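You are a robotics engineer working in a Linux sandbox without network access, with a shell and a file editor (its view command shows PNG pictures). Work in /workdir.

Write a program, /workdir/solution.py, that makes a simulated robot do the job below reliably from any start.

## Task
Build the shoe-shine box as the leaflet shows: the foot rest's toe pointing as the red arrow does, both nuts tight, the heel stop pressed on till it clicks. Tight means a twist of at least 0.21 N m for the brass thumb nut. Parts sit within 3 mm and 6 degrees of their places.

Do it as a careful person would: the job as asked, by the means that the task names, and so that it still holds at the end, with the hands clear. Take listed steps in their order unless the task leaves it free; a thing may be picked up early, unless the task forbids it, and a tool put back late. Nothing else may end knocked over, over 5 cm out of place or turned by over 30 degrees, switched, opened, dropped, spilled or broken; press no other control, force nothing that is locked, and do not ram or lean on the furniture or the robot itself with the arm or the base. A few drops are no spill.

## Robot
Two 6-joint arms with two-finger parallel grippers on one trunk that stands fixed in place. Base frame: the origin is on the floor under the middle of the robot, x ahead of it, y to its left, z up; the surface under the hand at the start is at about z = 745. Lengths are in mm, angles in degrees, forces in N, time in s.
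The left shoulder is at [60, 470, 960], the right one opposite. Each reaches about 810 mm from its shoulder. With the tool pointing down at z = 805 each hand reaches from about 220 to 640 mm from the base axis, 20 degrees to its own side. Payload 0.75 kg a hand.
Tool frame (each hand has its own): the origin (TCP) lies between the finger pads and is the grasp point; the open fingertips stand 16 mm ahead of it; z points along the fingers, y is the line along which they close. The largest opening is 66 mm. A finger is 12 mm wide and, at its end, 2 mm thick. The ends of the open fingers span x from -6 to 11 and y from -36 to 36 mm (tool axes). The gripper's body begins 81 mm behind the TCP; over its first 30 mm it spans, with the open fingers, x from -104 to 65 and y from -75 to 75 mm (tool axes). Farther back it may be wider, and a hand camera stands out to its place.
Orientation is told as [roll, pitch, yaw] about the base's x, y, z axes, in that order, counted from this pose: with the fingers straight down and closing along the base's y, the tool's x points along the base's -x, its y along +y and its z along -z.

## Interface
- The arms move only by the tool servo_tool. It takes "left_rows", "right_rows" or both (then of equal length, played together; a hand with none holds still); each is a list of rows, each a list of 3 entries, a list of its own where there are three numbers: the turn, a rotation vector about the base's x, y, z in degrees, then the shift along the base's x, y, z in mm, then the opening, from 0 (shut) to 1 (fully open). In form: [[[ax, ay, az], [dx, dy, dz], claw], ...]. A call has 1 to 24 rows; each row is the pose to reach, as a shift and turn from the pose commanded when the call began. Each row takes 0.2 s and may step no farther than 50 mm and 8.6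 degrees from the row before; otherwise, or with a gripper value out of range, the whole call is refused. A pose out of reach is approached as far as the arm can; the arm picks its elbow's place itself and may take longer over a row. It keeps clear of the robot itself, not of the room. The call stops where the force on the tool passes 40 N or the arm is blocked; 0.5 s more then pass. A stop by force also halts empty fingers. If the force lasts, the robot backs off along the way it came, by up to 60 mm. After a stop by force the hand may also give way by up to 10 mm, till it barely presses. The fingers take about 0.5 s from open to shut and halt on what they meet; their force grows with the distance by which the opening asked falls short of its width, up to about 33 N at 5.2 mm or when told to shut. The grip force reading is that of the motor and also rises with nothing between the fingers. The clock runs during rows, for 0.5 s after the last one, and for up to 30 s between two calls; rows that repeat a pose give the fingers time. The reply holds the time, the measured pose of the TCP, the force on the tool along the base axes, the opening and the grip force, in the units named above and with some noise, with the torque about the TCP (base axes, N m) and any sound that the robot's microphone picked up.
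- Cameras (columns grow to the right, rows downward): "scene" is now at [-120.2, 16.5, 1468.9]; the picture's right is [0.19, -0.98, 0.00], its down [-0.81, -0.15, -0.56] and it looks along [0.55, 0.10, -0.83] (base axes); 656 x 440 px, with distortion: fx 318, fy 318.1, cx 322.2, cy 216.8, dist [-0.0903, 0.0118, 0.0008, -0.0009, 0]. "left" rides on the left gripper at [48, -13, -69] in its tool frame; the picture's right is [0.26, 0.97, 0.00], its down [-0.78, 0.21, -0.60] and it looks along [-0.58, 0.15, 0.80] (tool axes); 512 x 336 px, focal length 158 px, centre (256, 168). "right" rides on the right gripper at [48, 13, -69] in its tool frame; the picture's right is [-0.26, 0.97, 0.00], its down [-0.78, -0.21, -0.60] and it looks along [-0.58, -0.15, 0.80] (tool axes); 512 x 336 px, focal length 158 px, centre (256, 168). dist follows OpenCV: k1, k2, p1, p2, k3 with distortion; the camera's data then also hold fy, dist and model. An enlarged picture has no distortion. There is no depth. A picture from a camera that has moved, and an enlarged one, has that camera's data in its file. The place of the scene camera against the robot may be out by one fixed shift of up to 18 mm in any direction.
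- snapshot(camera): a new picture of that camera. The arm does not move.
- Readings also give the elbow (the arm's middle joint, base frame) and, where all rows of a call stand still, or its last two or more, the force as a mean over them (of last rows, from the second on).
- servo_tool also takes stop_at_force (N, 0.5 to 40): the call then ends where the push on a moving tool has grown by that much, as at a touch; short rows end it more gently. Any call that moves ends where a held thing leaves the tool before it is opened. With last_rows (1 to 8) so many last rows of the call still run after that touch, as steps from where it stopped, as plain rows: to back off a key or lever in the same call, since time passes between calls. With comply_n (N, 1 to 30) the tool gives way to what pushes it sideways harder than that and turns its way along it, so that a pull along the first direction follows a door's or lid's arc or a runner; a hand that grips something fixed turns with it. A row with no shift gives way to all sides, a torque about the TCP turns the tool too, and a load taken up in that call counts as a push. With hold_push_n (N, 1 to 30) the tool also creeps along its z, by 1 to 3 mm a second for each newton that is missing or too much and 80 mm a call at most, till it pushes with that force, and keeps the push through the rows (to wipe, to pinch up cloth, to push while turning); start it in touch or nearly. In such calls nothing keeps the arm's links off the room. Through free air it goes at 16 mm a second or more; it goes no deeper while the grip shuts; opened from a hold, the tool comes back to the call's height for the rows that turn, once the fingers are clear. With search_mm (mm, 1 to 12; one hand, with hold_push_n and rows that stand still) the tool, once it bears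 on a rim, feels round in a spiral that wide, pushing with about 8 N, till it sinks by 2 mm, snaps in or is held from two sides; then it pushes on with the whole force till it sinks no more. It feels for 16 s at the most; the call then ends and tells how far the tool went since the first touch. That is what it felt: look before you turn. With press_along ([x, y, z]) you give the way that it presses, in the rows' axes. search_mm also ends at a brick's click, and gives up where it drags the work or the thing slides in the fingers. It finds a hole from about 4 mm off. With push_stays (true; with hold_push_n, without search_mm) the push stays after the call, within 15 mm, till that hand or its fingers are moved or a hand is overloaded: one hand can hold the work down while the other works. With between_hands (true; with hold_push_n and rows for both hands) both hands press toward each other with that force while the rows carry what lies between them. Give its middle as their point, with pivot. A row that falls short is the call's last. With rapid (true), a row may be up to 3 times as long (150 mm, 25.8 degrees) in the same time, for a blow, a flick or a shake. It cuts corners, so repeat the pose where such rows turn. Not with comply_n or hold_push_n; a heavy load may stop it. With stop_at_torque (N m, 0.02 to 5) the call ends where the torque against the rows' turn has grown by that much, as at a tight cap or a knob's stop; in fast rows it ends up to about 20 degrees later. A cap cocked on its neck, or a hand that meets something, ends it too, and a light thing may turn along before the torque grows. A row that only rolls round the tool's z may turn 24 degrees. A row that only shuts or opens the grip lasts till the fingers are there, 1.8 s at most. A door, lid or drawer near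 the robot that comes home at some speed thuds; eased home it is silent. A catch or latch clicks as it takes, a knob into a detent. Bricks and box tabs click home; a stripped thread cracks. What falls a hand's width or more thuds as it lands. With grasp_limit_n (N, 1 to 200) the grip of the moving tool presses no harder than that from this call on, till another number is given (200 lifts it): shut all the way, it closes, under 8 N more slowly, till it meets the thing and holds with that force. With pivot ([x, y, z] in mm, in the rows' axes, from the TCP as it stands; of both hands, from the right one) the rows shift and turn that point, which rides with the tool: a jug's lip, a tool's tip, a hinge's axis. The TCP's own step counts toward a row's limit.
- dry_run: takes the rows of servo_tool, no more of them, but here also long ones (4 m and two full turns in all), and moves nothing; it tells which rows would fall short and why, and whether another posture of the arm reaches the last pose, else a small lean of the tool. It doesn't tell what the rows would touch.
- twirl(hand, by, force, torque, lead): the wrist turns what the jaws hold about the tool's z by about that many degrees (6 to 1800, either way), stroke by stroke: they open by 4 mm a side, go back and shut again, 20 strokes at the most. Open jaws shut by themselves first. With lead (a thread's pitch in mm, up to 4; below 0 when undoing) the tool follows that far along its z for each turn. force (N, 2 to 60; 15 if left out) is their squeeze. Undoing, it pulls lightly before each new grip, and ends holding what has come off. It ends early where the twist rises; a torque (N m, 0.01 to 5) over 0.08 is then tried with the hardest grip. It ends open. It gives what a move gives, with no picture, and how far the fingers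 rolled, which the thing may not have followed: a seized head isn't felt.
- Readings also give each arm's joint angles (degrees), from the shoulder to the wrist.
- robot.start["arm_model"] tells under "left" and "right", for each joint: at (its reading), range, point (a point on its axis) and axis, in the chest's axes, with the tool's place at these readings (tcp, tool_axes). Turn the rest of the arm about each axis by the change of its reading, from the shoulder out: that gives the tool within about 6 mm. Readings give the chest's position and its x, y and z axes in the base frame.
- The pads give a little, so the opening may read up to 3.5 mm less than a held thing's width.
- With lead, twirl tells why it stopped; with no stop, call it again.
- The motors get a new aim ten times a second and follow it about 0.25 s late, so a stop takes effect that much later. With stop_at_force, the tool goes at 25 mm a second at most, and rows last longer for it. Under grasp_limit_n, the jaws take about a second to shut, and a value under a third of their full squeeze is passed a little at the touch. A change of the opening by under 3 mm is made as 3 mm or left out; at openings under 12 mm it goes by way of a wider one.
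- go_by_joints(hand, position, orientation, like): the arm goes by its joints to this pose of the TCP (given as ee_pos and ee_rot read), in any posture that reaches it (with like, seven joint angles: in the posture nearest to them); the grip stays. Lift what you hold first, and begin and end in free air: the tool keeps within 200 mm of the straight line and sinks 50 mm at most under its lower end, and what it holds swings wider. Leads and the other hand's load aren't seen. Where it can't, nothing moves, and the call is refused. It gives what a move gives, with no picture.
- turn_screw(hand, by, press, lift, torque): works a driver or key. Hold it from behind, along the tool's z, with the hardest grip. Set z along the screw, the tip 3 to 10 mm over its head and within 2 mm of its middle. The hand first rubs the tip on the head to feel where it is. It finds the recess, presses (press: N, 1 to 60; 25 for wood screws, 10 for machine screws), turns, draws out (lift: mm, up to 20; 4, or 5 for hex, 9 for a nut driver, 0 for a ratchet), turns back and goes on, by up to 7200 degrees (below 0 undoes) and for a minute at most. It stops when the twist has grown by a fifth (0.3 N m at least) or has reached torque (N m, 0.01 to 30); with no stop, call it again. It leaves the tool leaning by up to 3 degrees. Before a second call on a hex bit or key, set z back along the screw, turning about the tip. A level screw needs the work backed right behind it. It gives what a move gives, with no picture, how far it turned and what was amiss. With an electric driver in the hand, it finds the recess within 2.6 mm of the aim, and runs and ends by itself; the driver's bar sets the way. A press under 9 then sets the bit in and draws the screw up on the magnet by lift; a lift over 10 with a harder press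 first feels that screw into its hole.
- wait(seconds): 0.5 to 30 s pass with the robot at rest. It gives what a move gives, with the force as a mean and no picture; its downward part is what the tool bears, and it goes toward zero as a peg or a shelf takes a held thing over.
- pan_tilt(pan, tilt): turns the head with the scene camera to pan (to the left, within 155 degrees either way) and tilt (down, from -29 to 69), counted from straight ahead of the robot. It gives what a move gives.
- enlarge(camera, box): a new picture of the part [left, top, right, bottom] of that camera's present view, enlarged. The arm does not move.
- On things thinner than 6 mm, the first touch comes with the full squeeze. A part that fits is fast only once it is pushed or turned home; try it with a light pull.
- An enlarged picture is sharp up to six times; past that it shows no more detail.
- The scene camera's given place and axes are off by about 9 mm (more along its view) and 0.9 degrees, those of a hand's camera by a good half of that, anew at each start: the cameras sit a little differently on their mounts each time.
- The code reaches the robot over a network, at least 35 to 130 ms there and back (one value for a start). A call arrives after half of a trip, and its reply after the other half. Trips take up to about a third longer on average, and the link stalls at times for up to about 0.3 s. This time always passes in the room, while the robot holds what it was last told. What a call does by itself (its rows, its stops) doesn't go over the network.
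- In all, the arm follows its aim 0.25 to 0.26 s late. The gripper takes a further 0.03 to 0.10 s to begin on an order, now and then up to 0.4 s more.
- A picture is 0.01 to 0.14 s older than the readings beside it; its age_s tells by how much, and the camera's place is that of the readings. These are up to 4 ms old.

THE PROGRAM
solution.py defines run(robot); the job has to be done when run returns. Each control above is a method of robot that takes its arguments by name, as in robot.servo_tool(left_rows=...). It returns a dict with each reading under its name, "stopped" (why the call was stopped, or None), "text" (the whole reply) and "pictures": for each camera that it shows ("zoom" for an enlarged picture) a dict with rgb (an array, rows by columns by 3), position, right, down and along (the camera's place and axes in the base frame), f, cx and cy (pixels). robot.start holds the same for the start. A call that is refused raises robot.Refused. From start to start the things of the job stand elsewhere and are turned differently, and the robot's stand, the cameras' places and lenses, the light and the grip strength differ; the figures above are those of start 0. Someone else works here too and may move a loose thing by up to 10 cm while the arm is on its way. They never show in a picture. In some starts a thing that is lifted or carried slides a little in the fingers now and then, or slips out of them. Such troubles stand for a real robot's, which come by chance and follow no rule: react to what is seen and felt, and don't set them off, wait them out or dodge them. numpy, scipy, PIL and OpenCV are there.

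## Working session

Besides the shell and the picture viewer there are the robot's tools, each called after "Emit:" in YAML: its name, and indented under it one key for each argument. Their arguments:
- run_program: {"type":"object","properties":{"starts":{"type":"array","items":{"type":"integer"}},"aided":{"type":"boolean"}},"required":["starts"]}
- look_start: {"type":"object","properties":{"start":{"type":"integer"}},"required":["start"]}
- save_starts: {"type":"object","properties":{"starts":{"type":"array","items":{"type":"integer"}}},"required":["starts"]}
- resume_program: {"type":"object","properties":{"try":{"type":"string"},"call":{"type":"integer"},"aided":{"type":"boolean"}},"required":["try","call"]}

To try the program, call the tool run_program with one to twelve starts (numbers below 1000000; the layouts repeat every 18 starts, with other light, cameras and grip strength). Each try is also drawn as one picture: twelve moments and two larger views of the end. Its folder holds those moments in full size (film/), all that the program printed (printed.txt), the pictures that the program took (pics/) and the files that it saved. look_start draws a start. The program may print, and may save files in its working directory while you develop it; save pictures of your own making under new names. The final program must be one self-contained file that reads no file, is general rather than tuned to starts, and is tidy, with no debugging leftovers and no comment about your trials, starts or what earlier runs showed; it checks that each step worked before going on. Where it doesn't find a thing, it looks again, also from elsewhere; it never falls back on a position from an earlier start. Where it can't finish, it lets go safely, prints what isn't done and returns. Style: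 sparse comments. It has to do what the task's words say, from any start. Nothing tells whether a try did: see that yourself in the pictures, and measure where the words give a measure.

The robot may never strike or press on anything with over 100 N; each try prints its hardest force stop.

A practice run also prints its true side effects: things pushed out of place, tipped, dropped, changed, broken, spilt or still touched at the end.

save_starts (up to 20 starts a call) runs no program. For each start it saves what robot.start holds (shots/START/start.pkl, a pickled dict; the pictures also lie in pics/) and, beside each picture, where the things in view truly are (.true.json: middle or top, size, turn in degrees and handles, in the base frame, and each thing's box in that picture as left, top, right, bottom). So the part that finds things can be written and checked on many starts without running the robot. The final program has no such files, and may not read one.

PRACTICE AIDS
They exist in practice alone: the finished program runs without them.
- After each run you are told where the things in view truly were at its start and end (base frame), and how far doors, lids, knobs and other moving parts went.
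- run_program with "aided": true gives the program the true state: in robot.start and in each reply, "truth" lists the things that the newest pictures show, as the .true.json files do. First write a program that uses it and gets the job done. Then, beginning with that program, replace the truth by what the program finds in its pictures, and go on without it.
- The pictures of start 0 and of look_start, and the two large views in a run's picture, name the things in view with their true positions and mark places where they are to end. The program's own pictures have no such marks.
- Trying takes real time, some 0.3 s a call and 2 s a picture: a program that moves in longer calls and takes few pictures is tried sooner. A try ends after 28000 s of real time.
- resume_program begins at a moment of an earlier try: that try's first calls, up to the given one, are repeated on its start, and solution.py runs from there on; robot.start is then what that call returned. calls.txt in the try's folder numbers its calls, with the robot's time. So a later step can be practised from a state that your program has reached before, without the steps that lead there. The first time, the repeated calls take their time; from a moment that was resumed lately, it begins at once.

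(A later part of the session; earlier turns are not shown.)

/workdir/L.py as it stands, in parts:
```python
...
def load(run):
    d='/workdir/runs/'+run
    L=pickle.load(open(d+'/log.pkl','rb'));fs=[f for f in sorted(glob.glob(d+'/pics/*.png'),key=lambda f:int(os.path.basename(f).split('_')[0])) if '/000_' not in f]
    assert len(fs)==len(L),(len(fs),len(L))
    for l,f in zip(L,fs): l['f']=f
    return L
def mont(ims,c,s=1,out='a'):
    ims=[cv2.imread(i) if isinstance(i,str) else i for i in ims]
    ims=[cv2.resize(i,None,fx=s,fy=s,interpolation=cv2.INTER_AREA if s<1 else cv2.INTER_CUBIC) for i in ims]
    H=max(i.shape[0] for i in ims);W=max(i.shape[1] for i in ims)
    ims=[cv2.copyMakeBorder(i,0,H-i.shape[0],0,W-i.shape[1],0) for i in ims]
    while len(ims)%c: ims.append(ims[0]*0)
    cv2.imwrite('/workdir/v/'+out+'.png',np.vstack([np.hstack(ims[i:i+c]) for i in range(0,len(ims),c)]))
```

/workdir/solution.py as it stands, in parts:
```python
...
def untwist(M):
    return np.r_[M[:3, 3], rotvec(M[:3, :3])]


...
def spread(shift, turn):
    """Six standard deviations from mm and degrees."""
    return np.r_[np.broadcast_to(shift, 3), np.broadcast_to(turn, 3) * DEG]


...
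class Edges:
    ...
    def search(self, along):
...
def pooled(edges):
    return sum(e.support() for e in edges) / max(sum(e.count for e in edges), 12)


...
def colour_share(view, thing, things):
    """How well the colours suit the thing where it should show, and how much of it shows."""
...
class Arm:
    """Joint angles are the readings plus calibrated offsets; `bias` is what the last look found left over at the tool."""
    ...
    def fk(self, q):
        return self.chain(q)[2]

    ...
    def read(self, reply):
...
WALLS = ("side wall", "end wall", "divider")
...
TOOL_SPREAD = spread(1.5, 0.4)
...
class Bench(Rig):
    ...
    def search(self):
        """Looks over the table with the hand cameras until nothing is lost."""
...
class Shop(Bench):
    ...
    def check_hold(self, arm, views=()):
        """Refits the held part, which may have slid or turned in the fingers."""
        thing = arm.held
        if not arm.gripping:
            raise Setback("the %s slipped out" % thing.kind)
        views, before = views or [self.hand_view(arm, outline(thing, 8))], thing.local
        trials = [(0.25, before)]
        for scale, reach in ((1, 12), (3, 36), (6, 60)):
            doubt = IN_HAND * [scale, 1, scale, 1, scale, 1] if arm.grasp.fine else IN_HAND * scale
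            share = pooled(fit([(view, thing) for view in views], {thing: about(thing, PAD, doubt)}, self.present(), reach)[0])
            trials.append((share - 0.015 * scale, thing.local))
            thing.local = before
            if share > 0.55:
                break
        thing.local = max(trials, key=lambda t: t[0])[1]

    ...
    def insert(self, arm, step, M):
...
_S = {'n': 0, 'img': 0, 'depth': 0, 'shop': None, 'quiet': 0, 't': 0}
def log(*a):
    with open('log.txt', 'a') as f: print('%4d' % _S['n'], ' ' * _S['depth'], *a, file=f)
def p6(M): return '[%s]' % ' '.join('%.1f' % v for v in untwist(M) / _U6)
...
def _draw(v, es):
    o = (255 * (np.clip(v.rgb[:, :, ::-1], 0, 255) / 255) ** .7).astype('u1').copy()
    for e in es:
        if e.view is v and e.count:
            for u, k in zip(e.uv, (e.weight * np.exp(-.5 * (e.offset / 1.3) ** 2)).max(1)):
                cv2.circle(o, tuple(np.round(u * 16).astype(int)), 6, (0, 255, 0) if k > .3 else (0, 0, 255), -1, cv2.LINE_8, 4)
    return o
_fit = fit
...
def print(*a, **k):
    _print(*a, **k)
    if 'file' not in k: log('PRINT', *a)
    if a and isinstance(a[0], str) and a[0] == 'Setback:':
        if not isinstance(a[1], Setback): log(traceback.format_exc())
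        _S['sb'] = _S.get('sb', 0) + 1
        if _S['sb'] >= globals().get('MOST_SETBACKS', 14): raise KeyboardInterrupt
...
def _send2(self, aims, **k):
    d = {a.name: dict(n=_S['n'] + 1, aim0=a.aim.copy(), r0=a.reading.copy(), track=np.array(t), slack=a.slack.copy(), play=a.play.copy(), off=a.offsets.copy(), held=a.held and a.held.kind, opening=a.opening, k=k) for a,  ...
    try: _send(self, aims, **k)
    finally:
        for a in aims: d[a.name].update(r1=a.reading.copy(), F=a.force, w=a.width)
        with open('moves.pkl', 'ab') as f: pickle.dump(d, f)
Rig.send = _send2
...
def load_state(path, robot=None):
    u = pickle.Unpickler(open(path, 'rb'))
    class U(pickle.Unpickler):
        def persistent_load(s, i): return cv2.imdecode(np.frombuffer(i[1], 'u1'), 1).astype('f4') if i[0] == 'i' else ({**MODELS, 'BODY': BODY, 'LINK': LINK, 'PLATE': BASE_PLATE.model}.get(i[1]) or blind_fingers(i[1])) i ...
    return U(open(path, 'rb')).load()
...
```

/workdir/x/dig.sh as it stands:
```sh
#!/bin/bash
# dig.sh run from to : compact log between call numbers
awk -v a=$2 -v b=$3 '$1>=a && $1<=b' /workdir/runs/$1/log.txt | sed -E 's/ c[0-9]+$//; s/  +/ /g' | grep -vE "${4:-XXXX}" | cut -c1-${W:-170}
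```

View /workdir/runs/031_start1015/film.png

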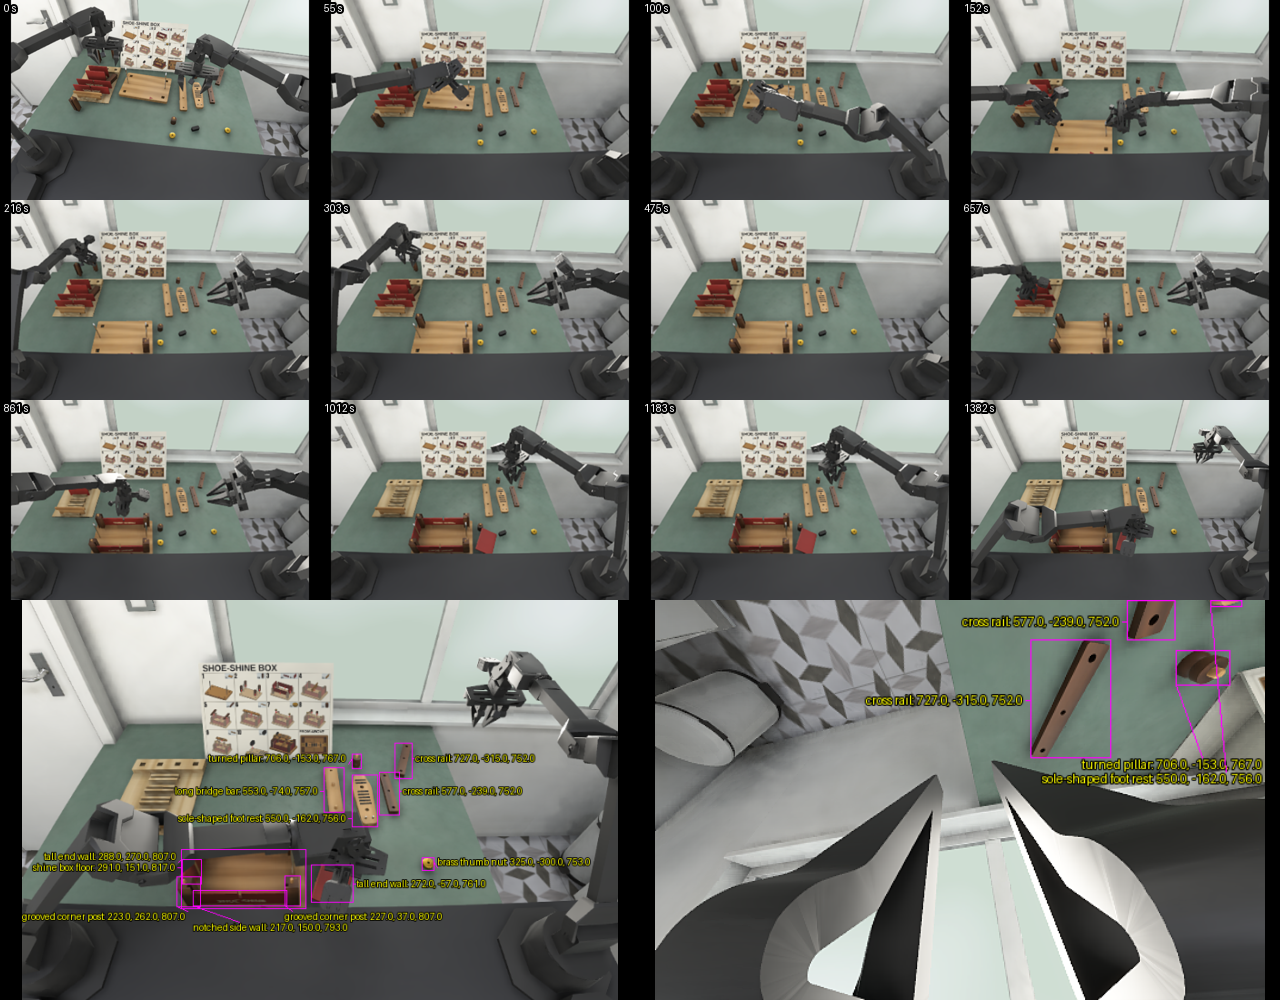

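```bash
cd /workdir; W=230 x/dig.sh 031_start1015 509 545 "CK" | sed -E 's/(post|side):[0-9.]+\/[0-9]+ //g'
```

```text
 509 fit#337 floo:0.68/285 | T[0.1 -0.1 2.1 0.3 0.1 0.2]
 509 fit#338 floo:0.55/170 | T[1.3 -1.9 2.1 -0.2 -0.2 -0.0]
 509 fit#339 floo:0.65/602 end :0.59/729 | T[-0.5 0.7 0.9 -0.1 0.2 -0.2] end [-0.7 -0.1 -0.0 0.1 -0.1 0.2] floo[0.1 -0.1 0.0 0.0 -0.0 -0.0]
 509 PLACED end wall [-0.7 0.6 -0.0 0.1 -0.1 0.1] 0.59
 509 fit#340 end :0.59/729 | end [0.0 -0.0 -0.0 -0.0 0.0 -0.0]
 509 fit#341 end :0.59/730 | end [-0.0 0.4 -0.1 -0.1 -0.0 0.0]
 509 approach L end wall(643.4 444.3 749.2 y89.1 t0.4) g(28.4 0.0 79.9 y0.0 t12.0) t913
 510 inspect L end wall(643.4 444.3 749.2 y89.1 t0.4) t923
 511 fit#342 rack:0.38/235 divi:0.12/55 end :0.53/268 | T[0.3 -0.3 -0.2 -0.2 -0.2 -0.1] rack[-1.4 0.4 -0.1 -0.0 -0.0 1.3] end [-0.1 -0.3 -0.0 -1.4 -0.0 0.2]
 511 -> False
 511 -> False
 511 approach L end wall(637.0 448.4 750.5 y89.8 t0.7) g(-28.4 -0.0 79.9 y180.0 t12.0) t923
 513 inspect L end wall(637.0 448.4 750.5 y89.8 t0.7) t934
 514 fit#343 rack:0.51/225 end :0.48/294 | T[0.2 -0.1 0.1 -0.2 0.1 -0.0] rack[0.5 -0.9 0.0 -0.0 0.0 0.0] end [0.4 -0.3 0.0 1.0 0.0 -0.3]
 514 -> False
 514 -> False
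 514 approach L end wall(644.9 444.6 749.5 y89.3 t0.3) g(28.4 0.0 79.9 y0.0 t12.0) t934
 516 inspect L end wall(644.9 444.6 749.5 y89.3 t0.3) t944
 517 fit#344 rack:0.47/279 end :0.46/249 | T[-0.2 -0.3 1.1 -0.6 -0.2 -0.2] rack[-1.2 0.2 0.1 -0.0 -0.0 0.0] end [-0.4 -0.0 -0.0 0.7 0.0 0.0]
 517 -> True
 517 -> True
 517 pick L end wall(651.6 441.5 748.9 y90.0 t0.7) g(28.4 0.0 79.9 y0.0 t12.0) t944
 519 mv miss [-1.44 -3.09 -4.23] [ 0.07 0.44 -0.33] F [-6.3 -0.4 0.4] w 18.0
 520 mv miss [ 1.28 -1.72 -0.06] [-0.1 -0.11 0.07] F [ 7.8 0.2 -0.3] w 18.0
 521 mv miss [ 1.94 -0.41 9.61] [ 0.28 -1.05 -0.27] F [ 3.1 -0.1 0.6] w 18.0
 522 mv miss [-0.48 -1.78 -2.92] [-0.14 0.42 0.2 ] F [-4.6 -1.8 0.8] w 18.0
 523 mv miss [-0.94 -0.93 -3.14] [0.12 0.46 0.1 ] F [ 2.6 0.9 -0.8] w 18.0
 527 fit#345 end :0.43/209 | end [0.4 -1.4 1.7 -1.0 0.0 -0.1]
 527 fit#346 end :0.43/204 | end [2.9 -1.5 3.8 -0.9 -1.1 -0.1]
 527 fit#347 end :0.43/207 | end [3.8 -1.6 4.0 -0.9 -0.7 -0.1]
 527 insert L end wall (119.5 0.0 21.0 y90.0 t0.0) t956
 530 fit#348 end :0.53/204 | end [-0.5 1.1 0.9 1.1 0.4 0.0]
 530 fit#349 end :0.53/201 | end [-0.4 1.1 1.6 1.1 0.3 0.0]
 530 fit#350 end :0.53/203 | end [-0.3 1.1 1.5 1.1 0.2 0.0]
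 533 fit#351 floo:0.48/163 | T[-0.6 -0.9 2.2 0.2 0.2 0.4]
 533 fit#352 floo:0.67/246 | T[-3.6 -1.5 0.4 -0.2 0.2 0.2]
 533 fit#353 floo:0.66/652 end :0.44/96 end :0.60/581 | T[-1.9 0.7 0.4 -0.1 0.2 -0.1] end [0.0 0.2 -3.3 -0.3 0.7 -0.1] floo[0.1 -0.4 0.0 -0.0 -0.0
 533 off [0.9 -8.5 -1.0 1.5 1.5 -0.2]
 534 mv miss [ -1.69 -3.26 -10.04] [ 0.29 0.46 -0.08] F [ 5.3 -10.1 -0.6] w 5.0
 534 thread_in L (119.5 0.0 21.0 y90.0 t0.0) . t969
 534 seat L (119.5 0.0 21.0 y90.0 t0.0) t969
 535 mv miss [-3.45 -7.78 3.16] [-1.09 0.22 -0.21] F [ 0.3 -6.1 2.8] w 5.0
 538 fit#354 floo:0.41/92 | T[5.3 0.7 -1.5 0.4 -0.5 0.1]
 538 fit#355 floo:0.44/302 | T[16.8 -0.0 5.6 -0.2 -1.1 0.7]
 538 fit#356 floo:0.49/659 end :0.39/50 end :0.48/711 | T[-1.2 -0.2 4.3 -1.2 0.2 -0.2] end [1.3 -1.2 2.0 -0.7 -0.2 0.6] floo[-0.7 0.0 0.0 0.0 -0.0 -
 538 off [-3.6 -9.2 -1.6 -0.8 0.1 0.4]
 538 let_go L floor(299.9 150.5 745.0 y-89.8 t0.1) t974
 541 verify L end wall(296.3 22.1 764.2 y0.6 t0.8) end wall (119.5 0.0 21.0 y90.0 t0.0) t981
 544 fit#357 floo:0.80/178 end :0.44/50 | T[-0.2 1.0 1.0 0.4 0.1 0.2]
 544 fit#358 floo:0.61/285 | T[-2.3 0.6 2.7 -0.1 0.1 0.2]
 544 fit#359 floo:0.59/644 end :0.43/56 end :0.04/723 | T[-1.1 0.9 0.7 -0.2 0.1 -0.1] end [-4.4 1.8 -1.6 3.2 -1.2 0.4] floo[0.3 -0.3 0.0 -0.0 -0.0 -0.0]
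 544 PLACED end wall [-9.3 -9.0 -3.5 2.5 -1.1 0.8] 0.04
 544 fit#360 end :0.04/721 | end [-0.0 0.0 0.0 0.0 -0.0 -0.0]
 544 fit#361 end :0.03/684 | end [0.0 -0.1 0.0 0.1 -0.0 -0.1]
 544 NOT ACCEPTED
 544 approach L end wall(300.1 30.7 766.1 y0.2 t0.1) g(28.4 0.0 79.9 y0.0 t12.0) t981
 545 inspect L end wall(300.1 30.7 766.1 y0.2 t0.1) t987
```

```bash
cd /workdir; W=200 x/dig.sh 031_start1015 383 449 "CK|mv miss|park" | sed -E 's/(post):[0-9.]+\/[0-9]+ //g' | grep -vE "fit#[0-9]+ (floo|brid|foot|rail|pill|nut|heel|leaf)" | head -60; ls runs/031_start1015/pics | sed -n 1,3p; cat L.py | head -30
```

```text
 383 PLACED side wall [1.0 0.0 -0.5 -0.2 -0.0 -0.1] 0.37
 383 fit#247 side:0.37/739 | side[0.0 -0.0 -0.0 -0.0 0.0 -0.0]
 383 fit#248 side:0.36/738 | side[0.1 0.0 -0.1 -0.1 0.1 -0.1]
 383 approach L side wall(553.0 445.7 749.7 y89.3 t0.1) g(-15.0 -0.0 53.0 y0.0 t0.0) t697
 384 inspect L side wall(553.0 445.7 749.7 y89.3 t0.1) t704
 385 fit#249 rack:0.32/245 side:0.04/195 end :0.61/162 end :0.69/192 | T[-0.0 -0.1 -0.0 -0.1 0.1 -0.0] rack[0.2 0.2 -0.0 -0.0 0.0 -0.0] side[2.6 -0.3 -0.0 -1.0 0.0 0.5]
 385 PRINT Setback: the side wall is not where it was
 385 recover t704
 385 resurvey t704
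 395 fit#251 rack:0.40/253 divi:0.81/197 side:0.24/257 end :0.61/82 end :0.30/141 | rack[-1.1 -0.1 0.7 0.1 -0.1 -0.0]
 395 search t719
 395 approach L side wall(553.0 445.7 749.7 y89.3 t0.1) g(-15.0 -0.0 53.0 y0.0 t0.0) t719
 397 inspect L side wall(553.0 445.7 749.7 y89.3 t0.1) t730
 398 fit#261 rack:0.33/246 side:0.04/194 end :0.60/160 end :0.65/185 | T[-0.0 -0.0 -0.0 -0.1 0.1 -0.0] rack[0.2 0.2 0.0 -0.0 0.0 -0.0] side[0.7 -0.3 -0.0 -1.1 0.0 0.6]
 398 PRINT Setback: the side wall is not where it was
 398 recover t730
 398 resurvey t730
 406 fit#263 rack:0.41/253 divi:0.81/197 side:0.24/257 end :0.63/82 end :0.30/141 | rack[-1.1 -0.1 0.7 0.1 -0.1 -0.0]
 406 search t737
 406 approach L side wall(553.0 445.7 749.7 y89.3 t0.1) g(-15.0 -0.0 53.0 y0.0 t0.0) t737
 408 inspect L side wall(553.0 445.7 749.7 y89.3 t0.1) t747
 409 fit#273 rack:0.49/336 side:0.17/184 end :0.46/191 end :0.55/280 | T[-0.1 -0.0 0.1 -0.1 0.2 -0.0] rack[0.1 0.6 0.0 -0.0 0.0 -0.2] side[0.2 0.3 -0.0 -3.4 0.0 -0.2]
 409 lose side wall(553.0 445.7 749.7 y89.3 t0.1) t747
 409 PRINT Setback: the side wall is not where it was
 409 recover t747
 409 resurvey t747
 417 fit#275 rack:0.37/291 divi:0.80/198 end :0.54/96 end :0.29/141 | rack[-1.4 -0.4 0.8 0.1 -0.0 -0.0]
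 417 search t755
 417 approach L side wall(549.3 413.8 745.0 y89.4 t0.0) g(-15.0 -0.0 53.0 y0.0 t0.0) t755
 419 inspect L side wall(549.3 413.8 745.0 y89.4 t0.0) t767
 420 fit#285 side:0.29/203 | T[-0.0 0.1 0.6 0.4 -0.0 0.0] side[0.1 0.5 0.1 -0.0 -0.0 -0.1]
 420 -> True
 420 -> True
 420 pick L side wall(546.0 412.9 745.1 y89.5 t0.1) g(-15.0 -0.0 53.0 y0.0 t0.0) t767
 427 fit#286 side:0.25/176 | side[2.3 1.5 2.4 1.9 -1.8 -0.1]
 427 fit#287 side:0.30/161 | side[-0.6 1.4 4.1 1.6 -2.0 0.3]
 427 fit#288 side:0.31/161 | side[-0.3 1.4 4.2 1.5 -2.3 0.4]
 427 insert L side wall (0.0 73.5 21.0 y180.0 t0.0) t775
 431 STOPPED servo_tool stopped in row 5 (left hand): the held thing left the tool; the commanded pose is now the measured one
 431 PRINT Setback: stopped in row 5 (left hand): the held thing left the tool; the commanded pose is now the measured one
 431 recover t786
 432 trace_slip L t787
 432 let_go L t787
 435 resurvey t791
 437 reset L t798
 446 fit#290 rack:0.37/289 divi:0.83/199 end :0.60/94 end :0.32/141 | rack[-4.0 -0.1 0.7 0.1 0.0 -0.3]
 446 search t806
 446 approach L side wall(529.5 372.5 751.0 y89.8 t0.0) g(-15.0 -0.0 53.0 y0.0 t0.0) t806
 448 inspect L side wall(529.5 372.5 751.0 y89.8 t0.0) t816
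 449 fit#300 side:0.42/338 | T[0.0 0.1 -0.6 0.5 -0.0 0.0] side[-0.1 0.2 -0.1 -0.0 -0.0 -0.0]
 449 -> True
 449 -> True
 449 pick L side wall(530.3 372.8 750.7 y89.6 t0.1) g(-15.0 -0.0 53.0 y0.0 t0.0) t816
000_left.json
000_left.png
000_right.json
import pickle,glob,cv2,numpy as np,os
def load(run):
    d='/workdir/runs/'+run
    L=pickle.load(open(d+'/log.pkl','rb'));fs=[f for f in sorted(glob.glob(d+'/pics/*.png'),key=lambda f:int(os.path.basename(f).split('_')[0])) if '/000_' not in f]
    assert len(fs)==len(L),(len(fs),len(L))
    for l,f in zip(L,fs): l['f']=f
    return L
def mont(ims,c,s=1,out='a'):
    ims=[cv2.imread(i) if isinstance(i,str) else i for i in ims]
    ims=[cv2.resize(i,None,fx=s,fy=s,interpolation=cv2.INTER_AREA if s<1 else cv2.INTER_CUBIC) for i in ims]
    H=max(i.shape[0] for i in ims);W=max(i.shape[1] for i in ims)
    ims=[cv2.copyMakeBorder(i,0,H-i.shape[0],0,W-i.shape[1],0) for i in ims]
    while len(ims)%c: ims.append(ims[0]*0)
    cv2.imwrite('/workdir/v/'+out+'.png',np.vstack([np.hstack(ims[i:i+c]) for i in range(0,len(ims),c)]))
```

```bash
cd /workdir; R=runs/031_start1015; python3 -c "
import L
L.mont(['$R/ov/249_0.jpg','$R/ov/285_0.jpg','$R/ov/288_0.jpg','$R/ov/300_0.jpg'],2,1.1)"; ls $R/ov | grep -E "^22[0-9]" | tr '\n' ' '; x/dig.sh 031_start1015 352 361 "CK|mv miss" | cut -c1-200
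```

```text
220_0.jpg 221_0.jpg 221_1.jpg 221_2.jpg 222_0.jpg 222_1.jpg 222_2.jpg 223_0.jpg 223_1.jpg 223_2.jpg 224_0.jpg 224_1.jpg 224_2.jpg 225_0.jpg 226_0.jpg 227_0.jpg 228_0.jpg 229_0.jpg  352 fit#219 floo:0.81/34 | T[0.4 0.5 -0.6 0.2 0.1 0.1]
 352 fit#220 floo:0.81/190 post:0.83/314 | T[0.1 2.2 -1.4 0.1 -0.1 0.1]
 352 fit#221 floo:0.82/437 post:0.83/316 post:0.75/847 | T[1.1 1.2 -0.1 0.1 0.1 -0.3] post[-0.2 0.1 0.0 0.2 0.0 0.2] floo[0.4 -0.3 -0.0 -0.0 0.0 0.0]
 352 PLACED post [0.2 0.5 0.3 0.0 0.2 0.2] 0.75
 352 fit#222 floo:0.81/439 post:0.83/315 post:0.75/848 | T[0.8 1.0 -0.2 0.1 0.1 -0.3] post[-0.0 -0.0 0.0 -0.0 -0.0 -0.0] floo[0.2 -0.2 -0.0 -0.0 0.0 -0.0]
 352 PLACED post [0.2 0.5 0.3 0.0 0.2 0.2] 0.75
 352 fit#223 post:0.75/849 | post[-0.0 -0.0 0.0 -0.0 0.0 -0.0]
 352 fit#224 post:0.75/848 | post[0.0 0.3 0.2 -0.1 0.2 0.1]
 352 approach L side wall(503.4 445.2 751.7 y89.3 t0.1) g(-15.0 -0.0 53.0 y0.0 t0.0) t646
 353 inspect L side wall(503.4 445.2 751.7 y89.3 t0.1) t654
 354 fit#225 rack:0.36/266 divi:0.51/97 side:0.45/259 side:0.05/201 end :0.72/243 end :0.54/127 | T[-0.0 -0.0 0.1 -0.1 0.1 0.0] rack[0.2 0.0 0.0 -0.0 0.0 0.1] side[0.3 0.
 354 -> True
 354 -> True
 354 pick L side wall(506.0 446.6 749.7 y89.2 t0.1) g(-15.0 -0.0 53.0 y0.0 t0.0) t654
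 360 fit#226 side:0.29/236 | side[-4.2 -1.1 -2.8 -3.2 3.3 0.4]
 360 fit#227 side:0.35/230 | side[-8.4 -2.3 -9.9 -3.2 10.3 -0.7]
 360 fit#228 side:0.34/234 | side[-0.3 -2.4 -13.7 -3.2 3.3 -0.6]
 360 insert L side wall (0.0 -73.5 21.0 y180.0 t0.0) t663
```

View /workdir/v/a.png

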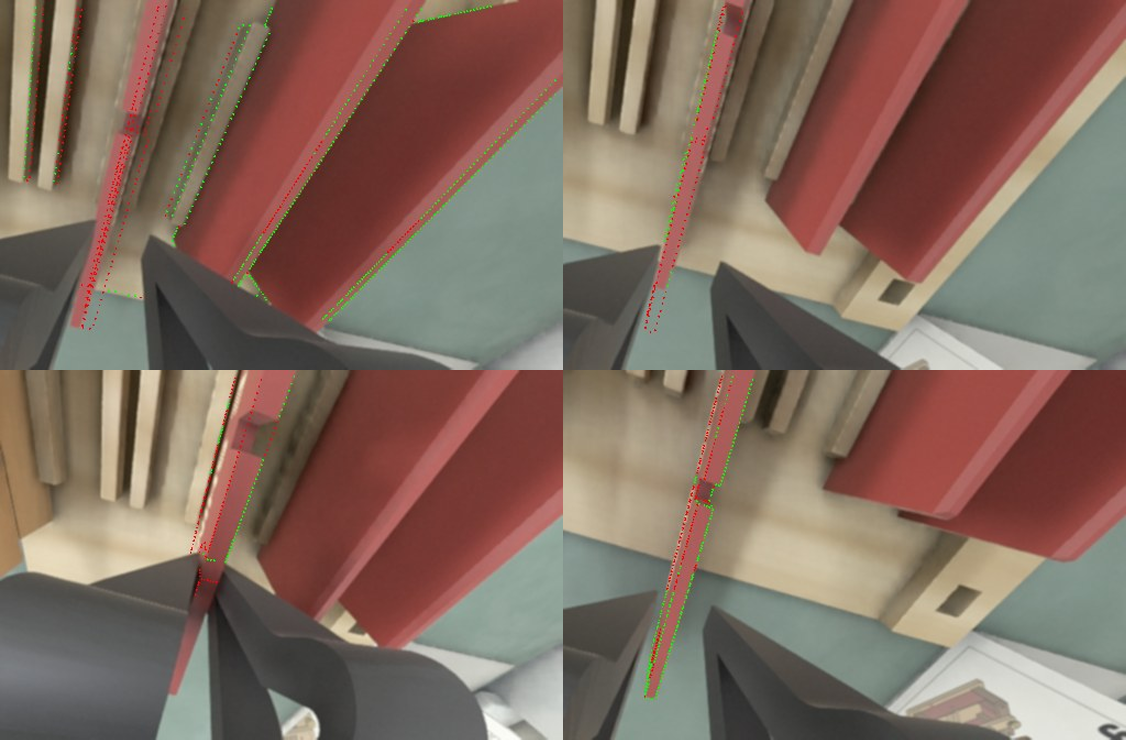

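```bash
cd /workdir; cat > /tmp/t_wall.py <<'E'
import sys,glob,re,os; sys.path.insert(0,'/workdir')
from solution import *
import solution as S
S._S['quiet']=1
for run in sys.argv[1:]:
  L=open('/workdir/runs/%s/log.txt'%run).read().split('\n'); ns=[]
  for i,l in enumerate(L):
    if re.search(r' inspect . (side wall|end wall|divider)\(',l):
        m=re.search(r'fit#(\d+) rack',L[i+1])
        if m: ns.append(int(m.group(1)))
  for n in ns:
    out=[]
    for r,sp in ((10,spread((6, 0.4, 0.1), (1.5, 0.1, 0.4))),(24,spread((6, 0.4, 0.1), (1.5, 0.1, 0.4))),(26,spread((6, 0.8, 0.3), (2.5, 0.1, 0.6))),(40,spread((6, 1, 0.3), (3, 0.1, 0.6)))):
        pairs,free,things,reach=load_state('/workdir/runs/%s/dump/%03d.pkl'%(run,n))
        thing=[f for f in free if f.kind in WALLS][0]; free[thing]=sp; b=thing.local
        es,_=S._fit(pairs,free,things,r)
        d=untwist(inv(b)@thing.local)/S._U6
        out.append('%.2f/%.2f[%.1f %.1f %.1f]'%(pooled([e for e in es if e.thing is thing]),pooled(es),d[0],d[1],d[3]))
    print(run[4:],n,thing.kind[:4],'%.0f'%pairs[0][0].f,*out)
E
cd /tmp; OMP_NUM_THREADS=1 python3 t_wall.py 031_start1015 031_start1011 031_start1038 031_start1023 030_start1019
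```

```text
start1015 225 side 251 0.45/0.43[0.2 -0.0 -0.2] 0.45/0.43[0.2 -0.0 -0.2] 0.40/0.42[0.1 -1.2 -1.5] 0.40/0.42[0.1 -1.3 -1.5]
start1015 249 side 250 0.04/0.40[2.3 -0.3 -0.9] 0.18/0.45[-7.0 0.3 -4.6] 0.34/0.47[1.9 4.6 -2.2] 0.34/0.47[1.9 4.8 -1.9]
start1015 261 side 251 0.04/0.39[-0.6 -0.3 -1.1] 0.18/0.43[-8.1 0.3 -4.3] 0.32/0.45[0.4 4.6 -2.2] 0.31/0.45[0.3 4.9 -1.9]
start1015 273 side 281 0.15/0.44[0.3 0.3 -3.6] 0.15/0.43[0.4 0.4 -3.6] 0.18/0.43[0.4 0.8 -3.6] 0.15/0.43[0.4 1.0 -3.0]
start1015 321 end  313 0.46/0.45[0.6 0.1 0.0] 0.44/0.44[0.8 -0.1 -0.1] 0.44/0.44[0.6 -0.0 -0.1] 0.44/0.44[0.6 -0.1 -0.1]
start1015 342 end  308 0.57/0.45[-2.5 -0.3 -1.2] 0.54/0.44[1.1 -0.3 -1.1] 0.56/0.46[-0.1 -1.1 -1.7] 0.56/0.49[0.3 -1.3 0.7]
start1015 343 end  332 0.48/0.49[0.8 -0.2 1.0] 0.48/0.49[1.2 -0.2 1.0] 0.48/0.49[0.4 -0.3 1.0] 0.49/0.49[0.5 -0.3 1.1]
start1015 344 end  338 0.45/0.46[-0.5 0.0 0.7] 0.45/0.47[-0.3 0.0 0.7] 0.46/0.47[-0.4 0.2 0.8] 0.45/0.47[-0.2 0.1 0.8]
start1011 179 side 252 0.58/0.60[0.0 -0.0 -0.1] 0.58/0.60[0.0 -0.0 -0.1] 0.58/0.60[0.0 -0.1 -0.1] 0.58/0.60[0.0 -0.1 -0.1]
start1011 200 side 255 0.38/0.44[0.4 -0.6 -0.6] 0.38/0.44[0.4 -1.2 -1.2] 0.37/0.45[0.5 -1.7 -1.7] 0.35/0.45[0.5 -1.8 -1.8]
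start1011 221 end  311 0.41/0.45[1.1 -0.5 -0.3] 0.41/0.45[1.3 -0.5 -0.3] 0.40/0.45[1.1 -0.7 -0.5] 0.41/0.45[1.3 -0.7 -0.5]
start1011 238 end  321 0.42/0.46[3.2 -0.4 -0.5] 0.42/0.46[3.2 -0.3 -0.4] 0.41/0.45[3.3 -0.5 -0.4] 0.41/0.45[3.3 -0.5 -0.4]
start1011 262 divi 262 0.85/0.77[0.0 0.0 -0.9] 0.86/0.77[0.1 0.1 -0.8] 0.86/0.78[-0.1 0.0 -0.9] 0.86/0.77[-0.1 0.0 -0.9]
start1038 181 side 258 0.48/0.62[-0.1 -1.0 -1.1] 0.48/0.62[-0.1 -1.0 -1.1] 0.46/0.61[-0.1 -1.2 -1.4] 0.46/0.61[-0.1 -1.3 -1.4]
start1038 200 side 254 0.45/0.63[0.4 -1.1 -1.2] 0.45/0.62[0.4 -1.1 -1.2] 0.46/0.63[0.5 -1.3 -1.5] 0.47/0.63[0.6 -1.4 -1.5]
start1038 221 end  305 0.58/0.65[0.7 -0.2 -0.2] 0.57/0.65[0.8 -0.2 -0.2] 0.58/0.67[0.7 -0.6 -0.5] 0.58/0.68[0.6 -0.6 -0.5]
start1038 242 end  314 0.62/0.64[-1.0 -0.5 0.0] 0.62/0.64[-1.3 -0.5 -0.0] 0.62/0.65[-1.1 -0.7 -0.1] 0.62/0.64[-1.4 -0.7 -0.2]
start1038 267 divi 265 0.65/0.67[-1.0 -0.5 -1.1] 0.66/0.68[-0.8 -0.4 -1.1] 0.67/0.68[-0.5 -0.4 -1.1] 0.66/0.68[-0.8 -0.5 -1.1]
start1023 186 side 257 0.47/0.48[0.1 -0.2 -0.5] 0.47/0.47[0.0 -0.1 -0.5] 0.47/0.47[0.0 -0.1 -0.4] 0.48/0.47[-0.1 -0.1 -0.5]
start1023 205 side 252 0.46/0.50[0.3 -0.7 -0.8] 0.46/0.49[0.4 -0.7 -0.8] 0.49/0.51[0.4 -1.0 -1.1] 0.48/0.50[0.5 -0.9 -1.0]
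start1023 226 end  316 0.61/0.59[0.3 -0.3 -0.3] 0.61/0.59[0.3 -0.3 -0.3] 0.61/0.59[0.4 -0.5 -0.4] 0.62/0.59[0.4 -0.5 -0.4]
start1023 247 end  325 0.56/0.58[-1.0 -0.3 0.3] 0.56/0.58[-1.2 -0.3 0.3] 0.56/0.58[-1.5 -0.5 0.2] 0.56/0.59[-1.4 -0.6 0.1]
start1023 266 divi 270 0.88/0.71[-1.4 -1.5 -2.6] 0.88/0.71[-1.5 -1.5 -2.5] 0.91/0.72[-0.6 -1.9 -3.0] 0.91/0.72[-0.6 -1.9 -3.0]
start1019 174 side 247 0.61/0.63[0.0 -0.0 0.0] 0.61/0.63[0.0 -0.0 0.0] 0.62/0.63[0.0 -0.1 -0.0] 0.62/0.63[0.0 -0.1 -0.0]
start1019 198 side 246 0.57/0.60[0.6 -0.2 -0.2] 0.57/0.60[0.6 -0.2 -0.2] 0.53/0.58[0.6 -1.0 -1.0] 0.51/0.57[0.5 -1.2 -1.2]
start1019 219 end  298 0.46/0.57[0.6 -0.3 -0.3] 0.46/0.57[0.6 -0.3 -0.3] 0.46/0.57[0.6 -0.3 -0.4] 0.46/0.57[0.5 -0.2 -0.3]
start1019 239 end  306 0.60/0.53[-2.0 -0.5 -0.0] 0.59/0.54[-2.1 -0.4 -0.1] 0.60/0.54[-1.9 -0.8 -0.2] 0.59/0.54[-1.8 -0.8 -0.2]
start1019 258 divi 260 0.66/0.68[-0.5 -0.5 -1.4] 0.70/0.70[-0.5 -0.4 -1.2] 0.66/0.68[-0.4 -0.6 -1.5] 0.63/0.67[-0.3 -0.8 -1.7]
```

```bash
cd /workdir; cat > /tmp/t_w2.py <<'E'
import sys,glob,re,os; sys.path.insert(0,'/workdir')
from solution import *
import solution as S, L
S._S['quiet']=1; ims=[]
for n in (249,273):
    pairs,free,things,reach=load_state('/workdir/runs/031_start1015/dump/%03d.pkl'%n)
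    thing=[f for f in free if f.kind in WALLS][0]; b=thing.local
    es,_=S._fit(pairs,free,things,10); thing.local=b
    es,_=S._fit(pairs,{list(free)[0]:TOOL_SPREAD,thing:spread((6, 2, 0.5), (3, 0.3, 1))},things,30)
    print(pooled([e for e in es if e.thing is thing]),S.p6(inv(b)@thing.local),colour_share(pairs[0][0],thing,things))
    ims.append(S._draw(pairs[0][0],es))
L.mont(ims,2,1.6)
E
cd /tmp; OMP_NUM_THREADS=1 python3 t_w2.py
```

```text
0.15402448898291873 [-2.2 4.4 -0.1 -0.7 0.0 -0.3] (np.float32(0.9241924), np.float64(0.18333333333333332))
0.16622028115766938 [0.4 7.6 -0.4 3.6 -0.1 0.4] (np.float32(0.9013461), np.float64(0.24324324324324326))
```

View /workdir/v/a.png

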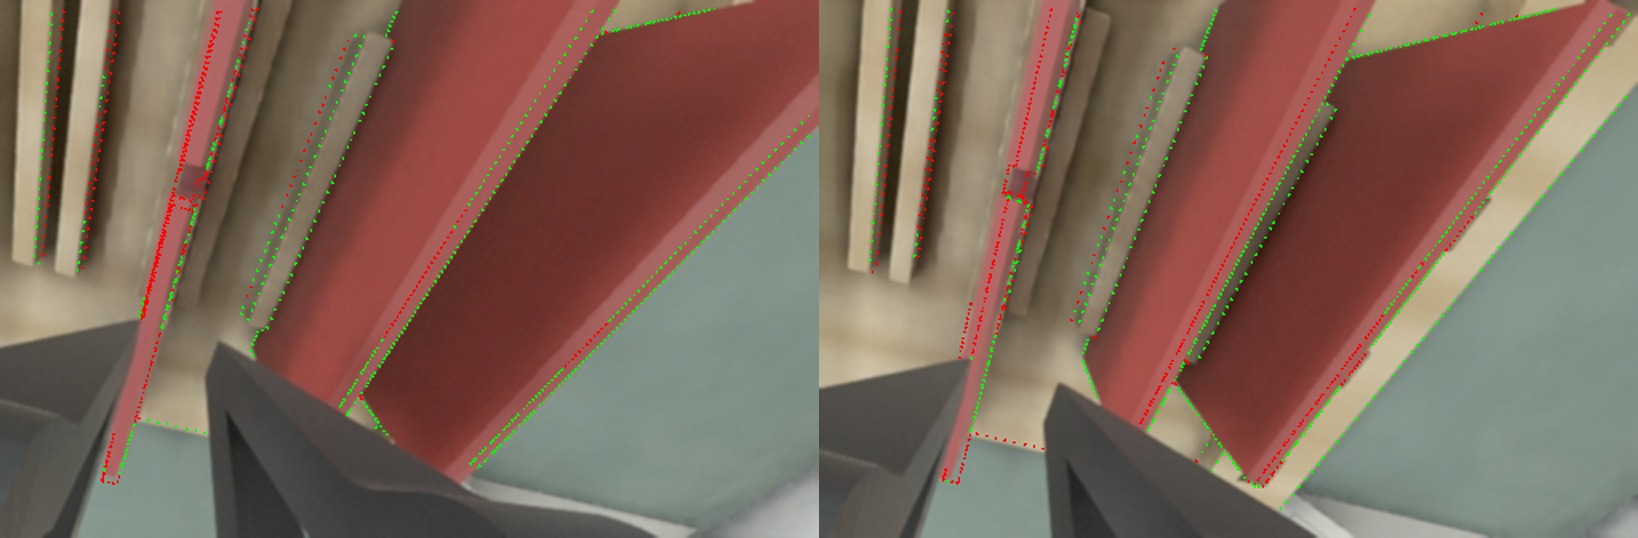

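```bash
cd /workdir; cat > /tmp/t_slips.py <<'E'
import sys,glob,re,os,pickle; sys.path.insert(0,'/workdir')
from solution import *
for f in sorted(glob.glob('/workdir/runs/*/log.txt')):
    L=open(f).read().split('\n'); run=f.split('/')[-2]; picks=0
    for i,l in enumerate(L):
        if re.search(r'^ *\d+ +pick ',l): picks+=1; last=l
        if 'STOPPED' in l and 'left the tool' in l or 'slipped out' in l:
            n=int(l.split()[0]); ctx=[x for x in L[:i] if re.search(r'^ *\d+ +(pick|insert|put|carry|thread_in|seat|tighten) ',x)][-1]
            s=''
            try:
                g=open(f[:-7]+'moves.pkl','rb')
                while True:
                    d=pickle.load(g)
                    for k,v in d.items():
                        if v['n']==n: a=Arm(k); s='from %s to %s'%(a.fk(v['r0'])[:3,3].round(0),a.fk(v['r1'])[:3,3].round(0))
            except Exception: pass
            print(run,n,'pick#%d'%picks,re.sub(r' +',' ',last)[:60],'|',ctx.split()[1],re.search(r'row \d+',l) and re.search(r'row \d+',l).group(0),s)
    if run>='027': print('   ',run,'picks',picks)
E
cd /tmp; python3 t_slips.py
```

```text
015_start0 260 pick#6  255 pick L side wall(499.7 390.3 750.2 y89.5 t0.2) g(-15.0  | pick row 7 from [497. 377. 804.] to [499. 377. 832.]
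021_start0 650 pick#0  297 pick L end wall(610.8 418.5 749.3 y88.6 t0.3) g(-28.4 - | thread_in row 6 
    027_start109 picks 22
027_start119 635 pick#17  627 pick R bridge(560.2 -216.4 744.4 y179.6 t0.0) g(-4.0 -0 | insert row 7 from [ 558. -228.  784.] to [ 552. -222.  889.]
    027_start119 picks 26
    027_start121 picks 24
    027_start134 picks 23
    030_start1009 picks 12
    030_start1010 picks 16
    030_start1019 picks 25
    030_start1030 picks 20
031_start1011 527 pick#16  518 pick R rail(611.2 -238.9 745.5 y89.2 t0.0) g(0.0 -2.7 2 | insert row 6 from [ 611. -240.  786.] to [ 477. -189.  889.]
    031_start1011 picks 26
031_start1015 431 pick#11  420 pick L side wall(546.0 412.9 745.1 y89.5 t0.1) g(-15.0  | insert row 5 from [536. 404. 837.] to [485. 273. 888.]
    031_start1015 picks 16
    031_start1023 picks 23
031_start1038 621 pick#17  616 pick R bridge(557.3 -160.6 745.2 y2.0 t0.1) g(2.7 0.0 2 | pick row 5 from [ 554. -162.  764.] to [ 553. -162.  785.]
    031_start1038 picks 25
```

```bash
cd /workdir; W=150 x/dig.sh 031_start1023 880 1173 "fit#|mv miss|CK|park|search|thread_in|let_go|-> |resurvey|reset|recover|roll|centre" | head -64
```

```text
 882 approach R nut(293.5 1.1 884.4 y91.9 t0.2) g(0.0 0.0 19.5 y0.0 t0.0) t1605
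 883 inspect R nut(293.5 1.1 884.4 y91.9 t0.2) t1613
 884 pick R nut(295.9 2.4 884.7 y93.9 t5.3) g(0.0 0.0 19.5 y0.0 t0.0) t1613
 892 insert R nut (112.0 0.0 133.0 y0.0 t0.0) t1623
 901 off [0.7 -0.5 -4.6 -0.6 -0.3 -0.4]
 906 verify R nut(291.7 2.6 879.7 y-43.9 t0.6) nut (112.0 0.0 138.7 y143.6 t0.0) t1658
 909 PLACED nut [0.8 -0.3 -0.9 -0.3 -0.0 79.7] 0.57
 909 tighten nut t1658
 929 STOPPED servo_tool stopped in row 16 (right hand): the torque grew by the amount asked; the commanded pose is now the measured one
 959 STOPPED servo_tool stopped in row 14 (right hand): the torque grew by the amount asked; the commanded pose is now the measured one
 968 twist_home R 0.35 t1791
 980 approach R pillar(579.5 -486.3 745.0 y-1.8 t0.0) g(4.0 0.0 40.0 y0.0 t0.0) t1803
 983 inspect R pillar(579.5 -486.3 745.0 y-1.8 t0.0) t1814
 984 pick R pillar(575.5 -485.2 744.6 y-2.6 t0.1) g(4.0 0.0 40.0 y0.0 t0.0) t1814
 990 insert R pillar (45.0 0.0 133.0 y-30.0 t0.0) t1820
 995 off [-0.2 1.7 8.6 -0.1 -0.1 -1.1]
 999 off [-0.0 0.2 -5.2 0.0 0.1 -0.2]
 999 seat R (45.0 0.0 133.0 y-30.0 t0.0) t1837
1003 off [0.7 0.1 -0.1 0.0 -0.5 -0.1]
1006 verify R pillar(294.1 -61.6 878.7 y62.7 t0.5) pillar (45.0 0.0 133.0 y-30.0 t0.0) t1853
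1009 PLACED pillar [0.0 0.1 -0.1 -0.2 -0.4 -0.2] 0.72
1009 approach R pillar(490.2 -305.7 745.0 y-0.8 t0.0) g(3.9 1.0 40.0 y0.0 t0.0) t1853
1010 inspect R pillar(490.2 -305.7 745.0 y-0.8 t0.0) t1866
1011 pick R pillar(488.2 -304.8 744.8 y-0.3 t0.1) g(3.9 1.0 40.0 y0.0 t0.0) t1866
1018 insert R pillar (-45.0 0.0 133.0 y-60.0 t0.0) t1873
1023 off [0.3 1.3 8.5 0.1 -0.5 -0.8]
1027 off [0.7 0.2 -5.5 -0.1 1.1 0.0]
1027 seat R (-45.0 0.0 133.0 y-60.0 t0.0) t1890
1031 off [0.8 0.3 -0.1 -0.0 -0.1 -0.1]
1034 verify R pillar(299.3 -150.6 878.5 y33.0 t0.2) pillar (-45.0 0.0 133.0 y-60.0 t0.0) t1906
1037 PLACED pillar [0.3 0.2 -0.1 0.1 -0.3 -1.1] 0.70
1037 approach R foot rest(694.3 -257.0 744.9 y3.5 t0.0) g(2.5 0.0 20.4 y0.0 t30.0) t1906
1038 inspect R foot rest(694.3 -257.0 744.9 y3.5 t0.0) t1918
1039 pick R foot rest(693.3 -258.4 745.7 y3.4 t0.0) g(2.5 0.0 20.4 y0.0 t30.0) t1918
1047 insert R foot rest (0.0 0.0 168.0 y0.0 t0.0) t1927
1052 off [1.6 -1.6 5.8 0.2 1.4 -0.7]
1056 off [-0.3 0.5 -6.0 -0.3 4.8 0.2]
1056 seat R (0.0 0.0 168.0 y0.0 t0.0) t1945
1060 off [1.7 -0.4 -0.1 -0.3 0.4 -0.1]
1063 verify R foot rest(295.8 -105.3 913.6 y93.0 t0.2) foot rest (0.0 0.0 168.0 y0.0 t0.0) t1965
1066 PLACED foot rest [1.5 -0.2 -0.2 -0.4 0.4 -0.3] 0.75
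1066 approach R heel stop(325.7 -373.9 745.0 y105.3 t0.0) g(0.0 -4.0 22.0 y0.0 t0.0) t1965
1068 inspect R heel stop(325.7 -373.9 745.0 y105.3 t0.0) t1980
1069 pick R heel stop(325.6 -373.6 745.5 y105.4 t0.0) g(0.0 -4.0 22.0 y0.0 t0.0) t1980
1077 insert R heel stop (-77.0 0.0 181.0 y0.0 t0.0) t1988
1082 off [2.4 -1.1 7.8 -0.8 -2.8 -0.3]
1086 off [-0.1 -1.7 -2.9 -0.1 0.1 -0.5]
1089 verify R heel stop(302.1 -182.8 932.3 y93.0 t0.0) heel stop (-77.0 0.0 182.4 y0.0 t0.0) t2013
1092 PLACED heel stop [3.4 -1.6 2.6 -0.3 4.7 -1.2] 0.22
1092 NOT ACCEPTED
1092 approach R heel stop(300.3 -183.8 927.9 y93.5 t0.2) g(0.0 -4.0 22.0 y0.0 t0.0) t2013
1093 inspect R heel stop(300.3 -183.8 927.9 y93.5 t0.2) t2021
1094 PRINT Setback: the heel stop is not where it was
1103 approach R heel stop(300.3 -183.8 927.9 y93.5 t0.2) g(0.0 -4.0 22.0 y0.0 t0.0) t2036
1104 inspect R heel stop(300.3 -183.8 927.9 y93.5 t0.2) t2043
1105 PRINT Setback: the heel stop is not where it was
1112 approach R heel stop(300.3 -183.8 927.9 y93.5 t0.2) g(0.0 -4.0 22.0 y0.0 t0.0) t2051
1113 inspect R heel stop(300.3 -183.8 927.9 y93.5 t0.2) t2058
1114 lose heel stop(300.3 -183.8 927.9 y93.5 t0.2) t2058
1114 PRINT Setback: the heel stop is not where it was
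1121 make_room . t2066
1121 lose heel stop(876.5 598.3 745.0 y86.9 t0.0) t2066
1121 PRINT Setback: no heel stop can be taken
1127 make_room . t2066
```

```bash
cd /workdir; W=330 x/dig.sh 031_start1023 1069 1094 "CK" | sed -E 's/(post|side|end |divi|rail|pill|nut|brid|floo):[0-9.]+\/[0-9]+ //g' | cut -c1-150; R=runs/031_start1023; n=$(awk '$1==1092 && /fit#/ && /heel:/' $R/log.txt | head -1 | grep -oE "fit#[0-9]+" | tr -d 'fit#'); m=$(awk '$1==1086 && /fit#/ && /heel:/' $R/log.txt | head -1 | grep -oE "fit#[0-9]+" | tr -d 'fit#');  k=$(awk '$1==1094 && /fit#/ && /heel:/' $R/log.txt | head -1 | grep -oE "fit#[0-9]+" | tr -d 'fit#'); python3 -c "
import L
L.mont(['$R/ov/%03d_%d.jpg'%(a,b) for a in ($m,$n) for b in range(3)]+['$R/ov/%03d_0.jpg'%$k],3,.95)"
```

```text
1069 fit#563 heel:0.79/176 | T[0.1 -0.0 0.0 -0.1 -0.4 -0.0] heel[0.1 -0.4 0.0 0.0 0.0 -0.1]
1069 -> True
1069 -> True
1069 pick R heel stop(325.6 -373.6 745.5 y105.4 t0.0) g(0.0 -4.0 22.0 y0.0 t0.0) t1980
1071 mv miss [-2.64 -0.05 -1.33] [-0.12 0.24 0.08] F [-2.2 -0.6 1.6] w 30.6
1072 mv miss [-0.03 0.03 -0.31] [-0.05 0.06 0.19] F [-0.8 0. 0.2] w 30.6
1073 mv miss [-0.27 -0.02 -0.84] [-0.13 0.45 0.21] F [-0.4 0.5 1.5] w 30.6
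1077 fit#564 heel:0.54/120 | heel[-0.3 0.5 -0.6 1.6 2.0 -0.1]
1077 fit#565 heel:0.54/120 | heel[-0.3 0.5 -0.6 1.7 2.0 -0.1]
1077 fit#566 heel:0.54/120 | heel[-0.3 0.5 -0.6 1.7 2.0 -0.1]
1077 insert R heel stop (-77.0 0.0 181.0 y0.0 t0.0) t1988
1079 fit#567 heel:0.54/138 | heel[0.2 0.8 1.1 1.0 -1.0 -0.7]
1079 fit#568 heel:0.54/137 | heel[0.2 0.9 1.2 1.0 -0.9 -0.7]
1079 fit#569 heel:0.54/137 | heel[0.2 0.9 1.2 1.0 -0.8 -0.7]
1082 fit#570 foot:0.66/337 | T[-0.8 -0.3 -0.1 0.1 -0.0 -0.0]
1082 fit#571 foot:0.74/292 | T[8.2 -3.0 1.9 -0.3 -0.5 0.6]
1082 fit#572 foot:0.75/953 heel:0.40/212 | T[0.8 -0.1 1.5 -0.7 0.2 0.3] heel[0.1 -0.7 -0.7 -1.5 -0.8 0.4] floo[0.9 0.1 -0.0 -0.0 0.0 -0.1]
1082 off [2.4 -1.1 7.8 -0.8 -2.8 -0.3]
1082 thread_in R (-77.0 0.0 181.0 y0.0 t0.0) . t1993
1086 fit#573 foot:0.18/319 | T[1.2 -2.4 -1.8 -0.1 -0.2 -0.1]
1086 fit#574 foot:0.61/287 | T[-5.9 2.0 -3.9 0.0 0.2 0.1]
1086 fit#575 foot:0.37/942 heel:0.41/190 | T[0.0 -0.3 1.3 -0.6 0.2 0.4] heel[-0.1 0.1 0.1 0.2 0.3 -0.0] floo[-0.2 -0.5 0.0 0.0 0.0 0.1]
1086 off [-0.1 -1.7 -2.9 -0.1 0.1 -0.5]
1086 let_go R floor(295.1 -106.0 745.7 y93.4 t0.2) t2004
1089 verify R heel stop(302.1 -182.8 932.3 y93.0 t0.0) heel stop (-77.0 0.0 182.4 y0.0 t0.0) t2013
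1092 fit#576 foot:0.13/319 | T[0.9 -0.7 -1.3 0.0 -0.1 -0.1]
1092 fit#577 foot:0.57/290 | T[-7.9 -0.2 -3.9 -0.1 0.4 -0.0]
1092 fit#578 foot:0.37/953 heel:0.22/352 | T[-0.7 1.0 2.6 0.6 0.5 0.6] heel[2.5 0.2 -1.7 -0.2 4.7 -0.9] floo[-0.7 0.2 0.0 -0.0 -0.0 0.1]
1092 PLACED heel stop [3.4 -1.6 2.6 -0.3 4.7 -1.2] 0.22
1092 fit#579 heel:0.22/352 | heel[-0.0 -0.0 -0.0 0.0 0.0 -0.0]
1092 fit#580 heel:0.03/371 | heel[-0.0 -0.2 0.1 0.1 -0.0 0.0]
1092 NOT ACCEPTED
1092 approach R heel stop(300.3 -183.8 927.9 y93.5 t0.2) g(0.0 -4.0 22.0 y0.0 t0.0) t2013
1093 inspect R heel stop(300.3 -183.8 927.9 y93.5 t0.2) t2021
1094 fit#581 foot:0.37/229 heel:0.30/144 | T[0.0 -0.0 0.2 -0.0 -0.1 -0.0] floo[0.1 -0.2 0.0 0.0 0.0 -0.0] heel[1.3 -1.0 1.1 1.1 5.2 -0.3]
1094 PRINT Setback: the heel stop is not where it was
1094 recover t2021
1094 resurvey t2021
1094 park L t2021
```

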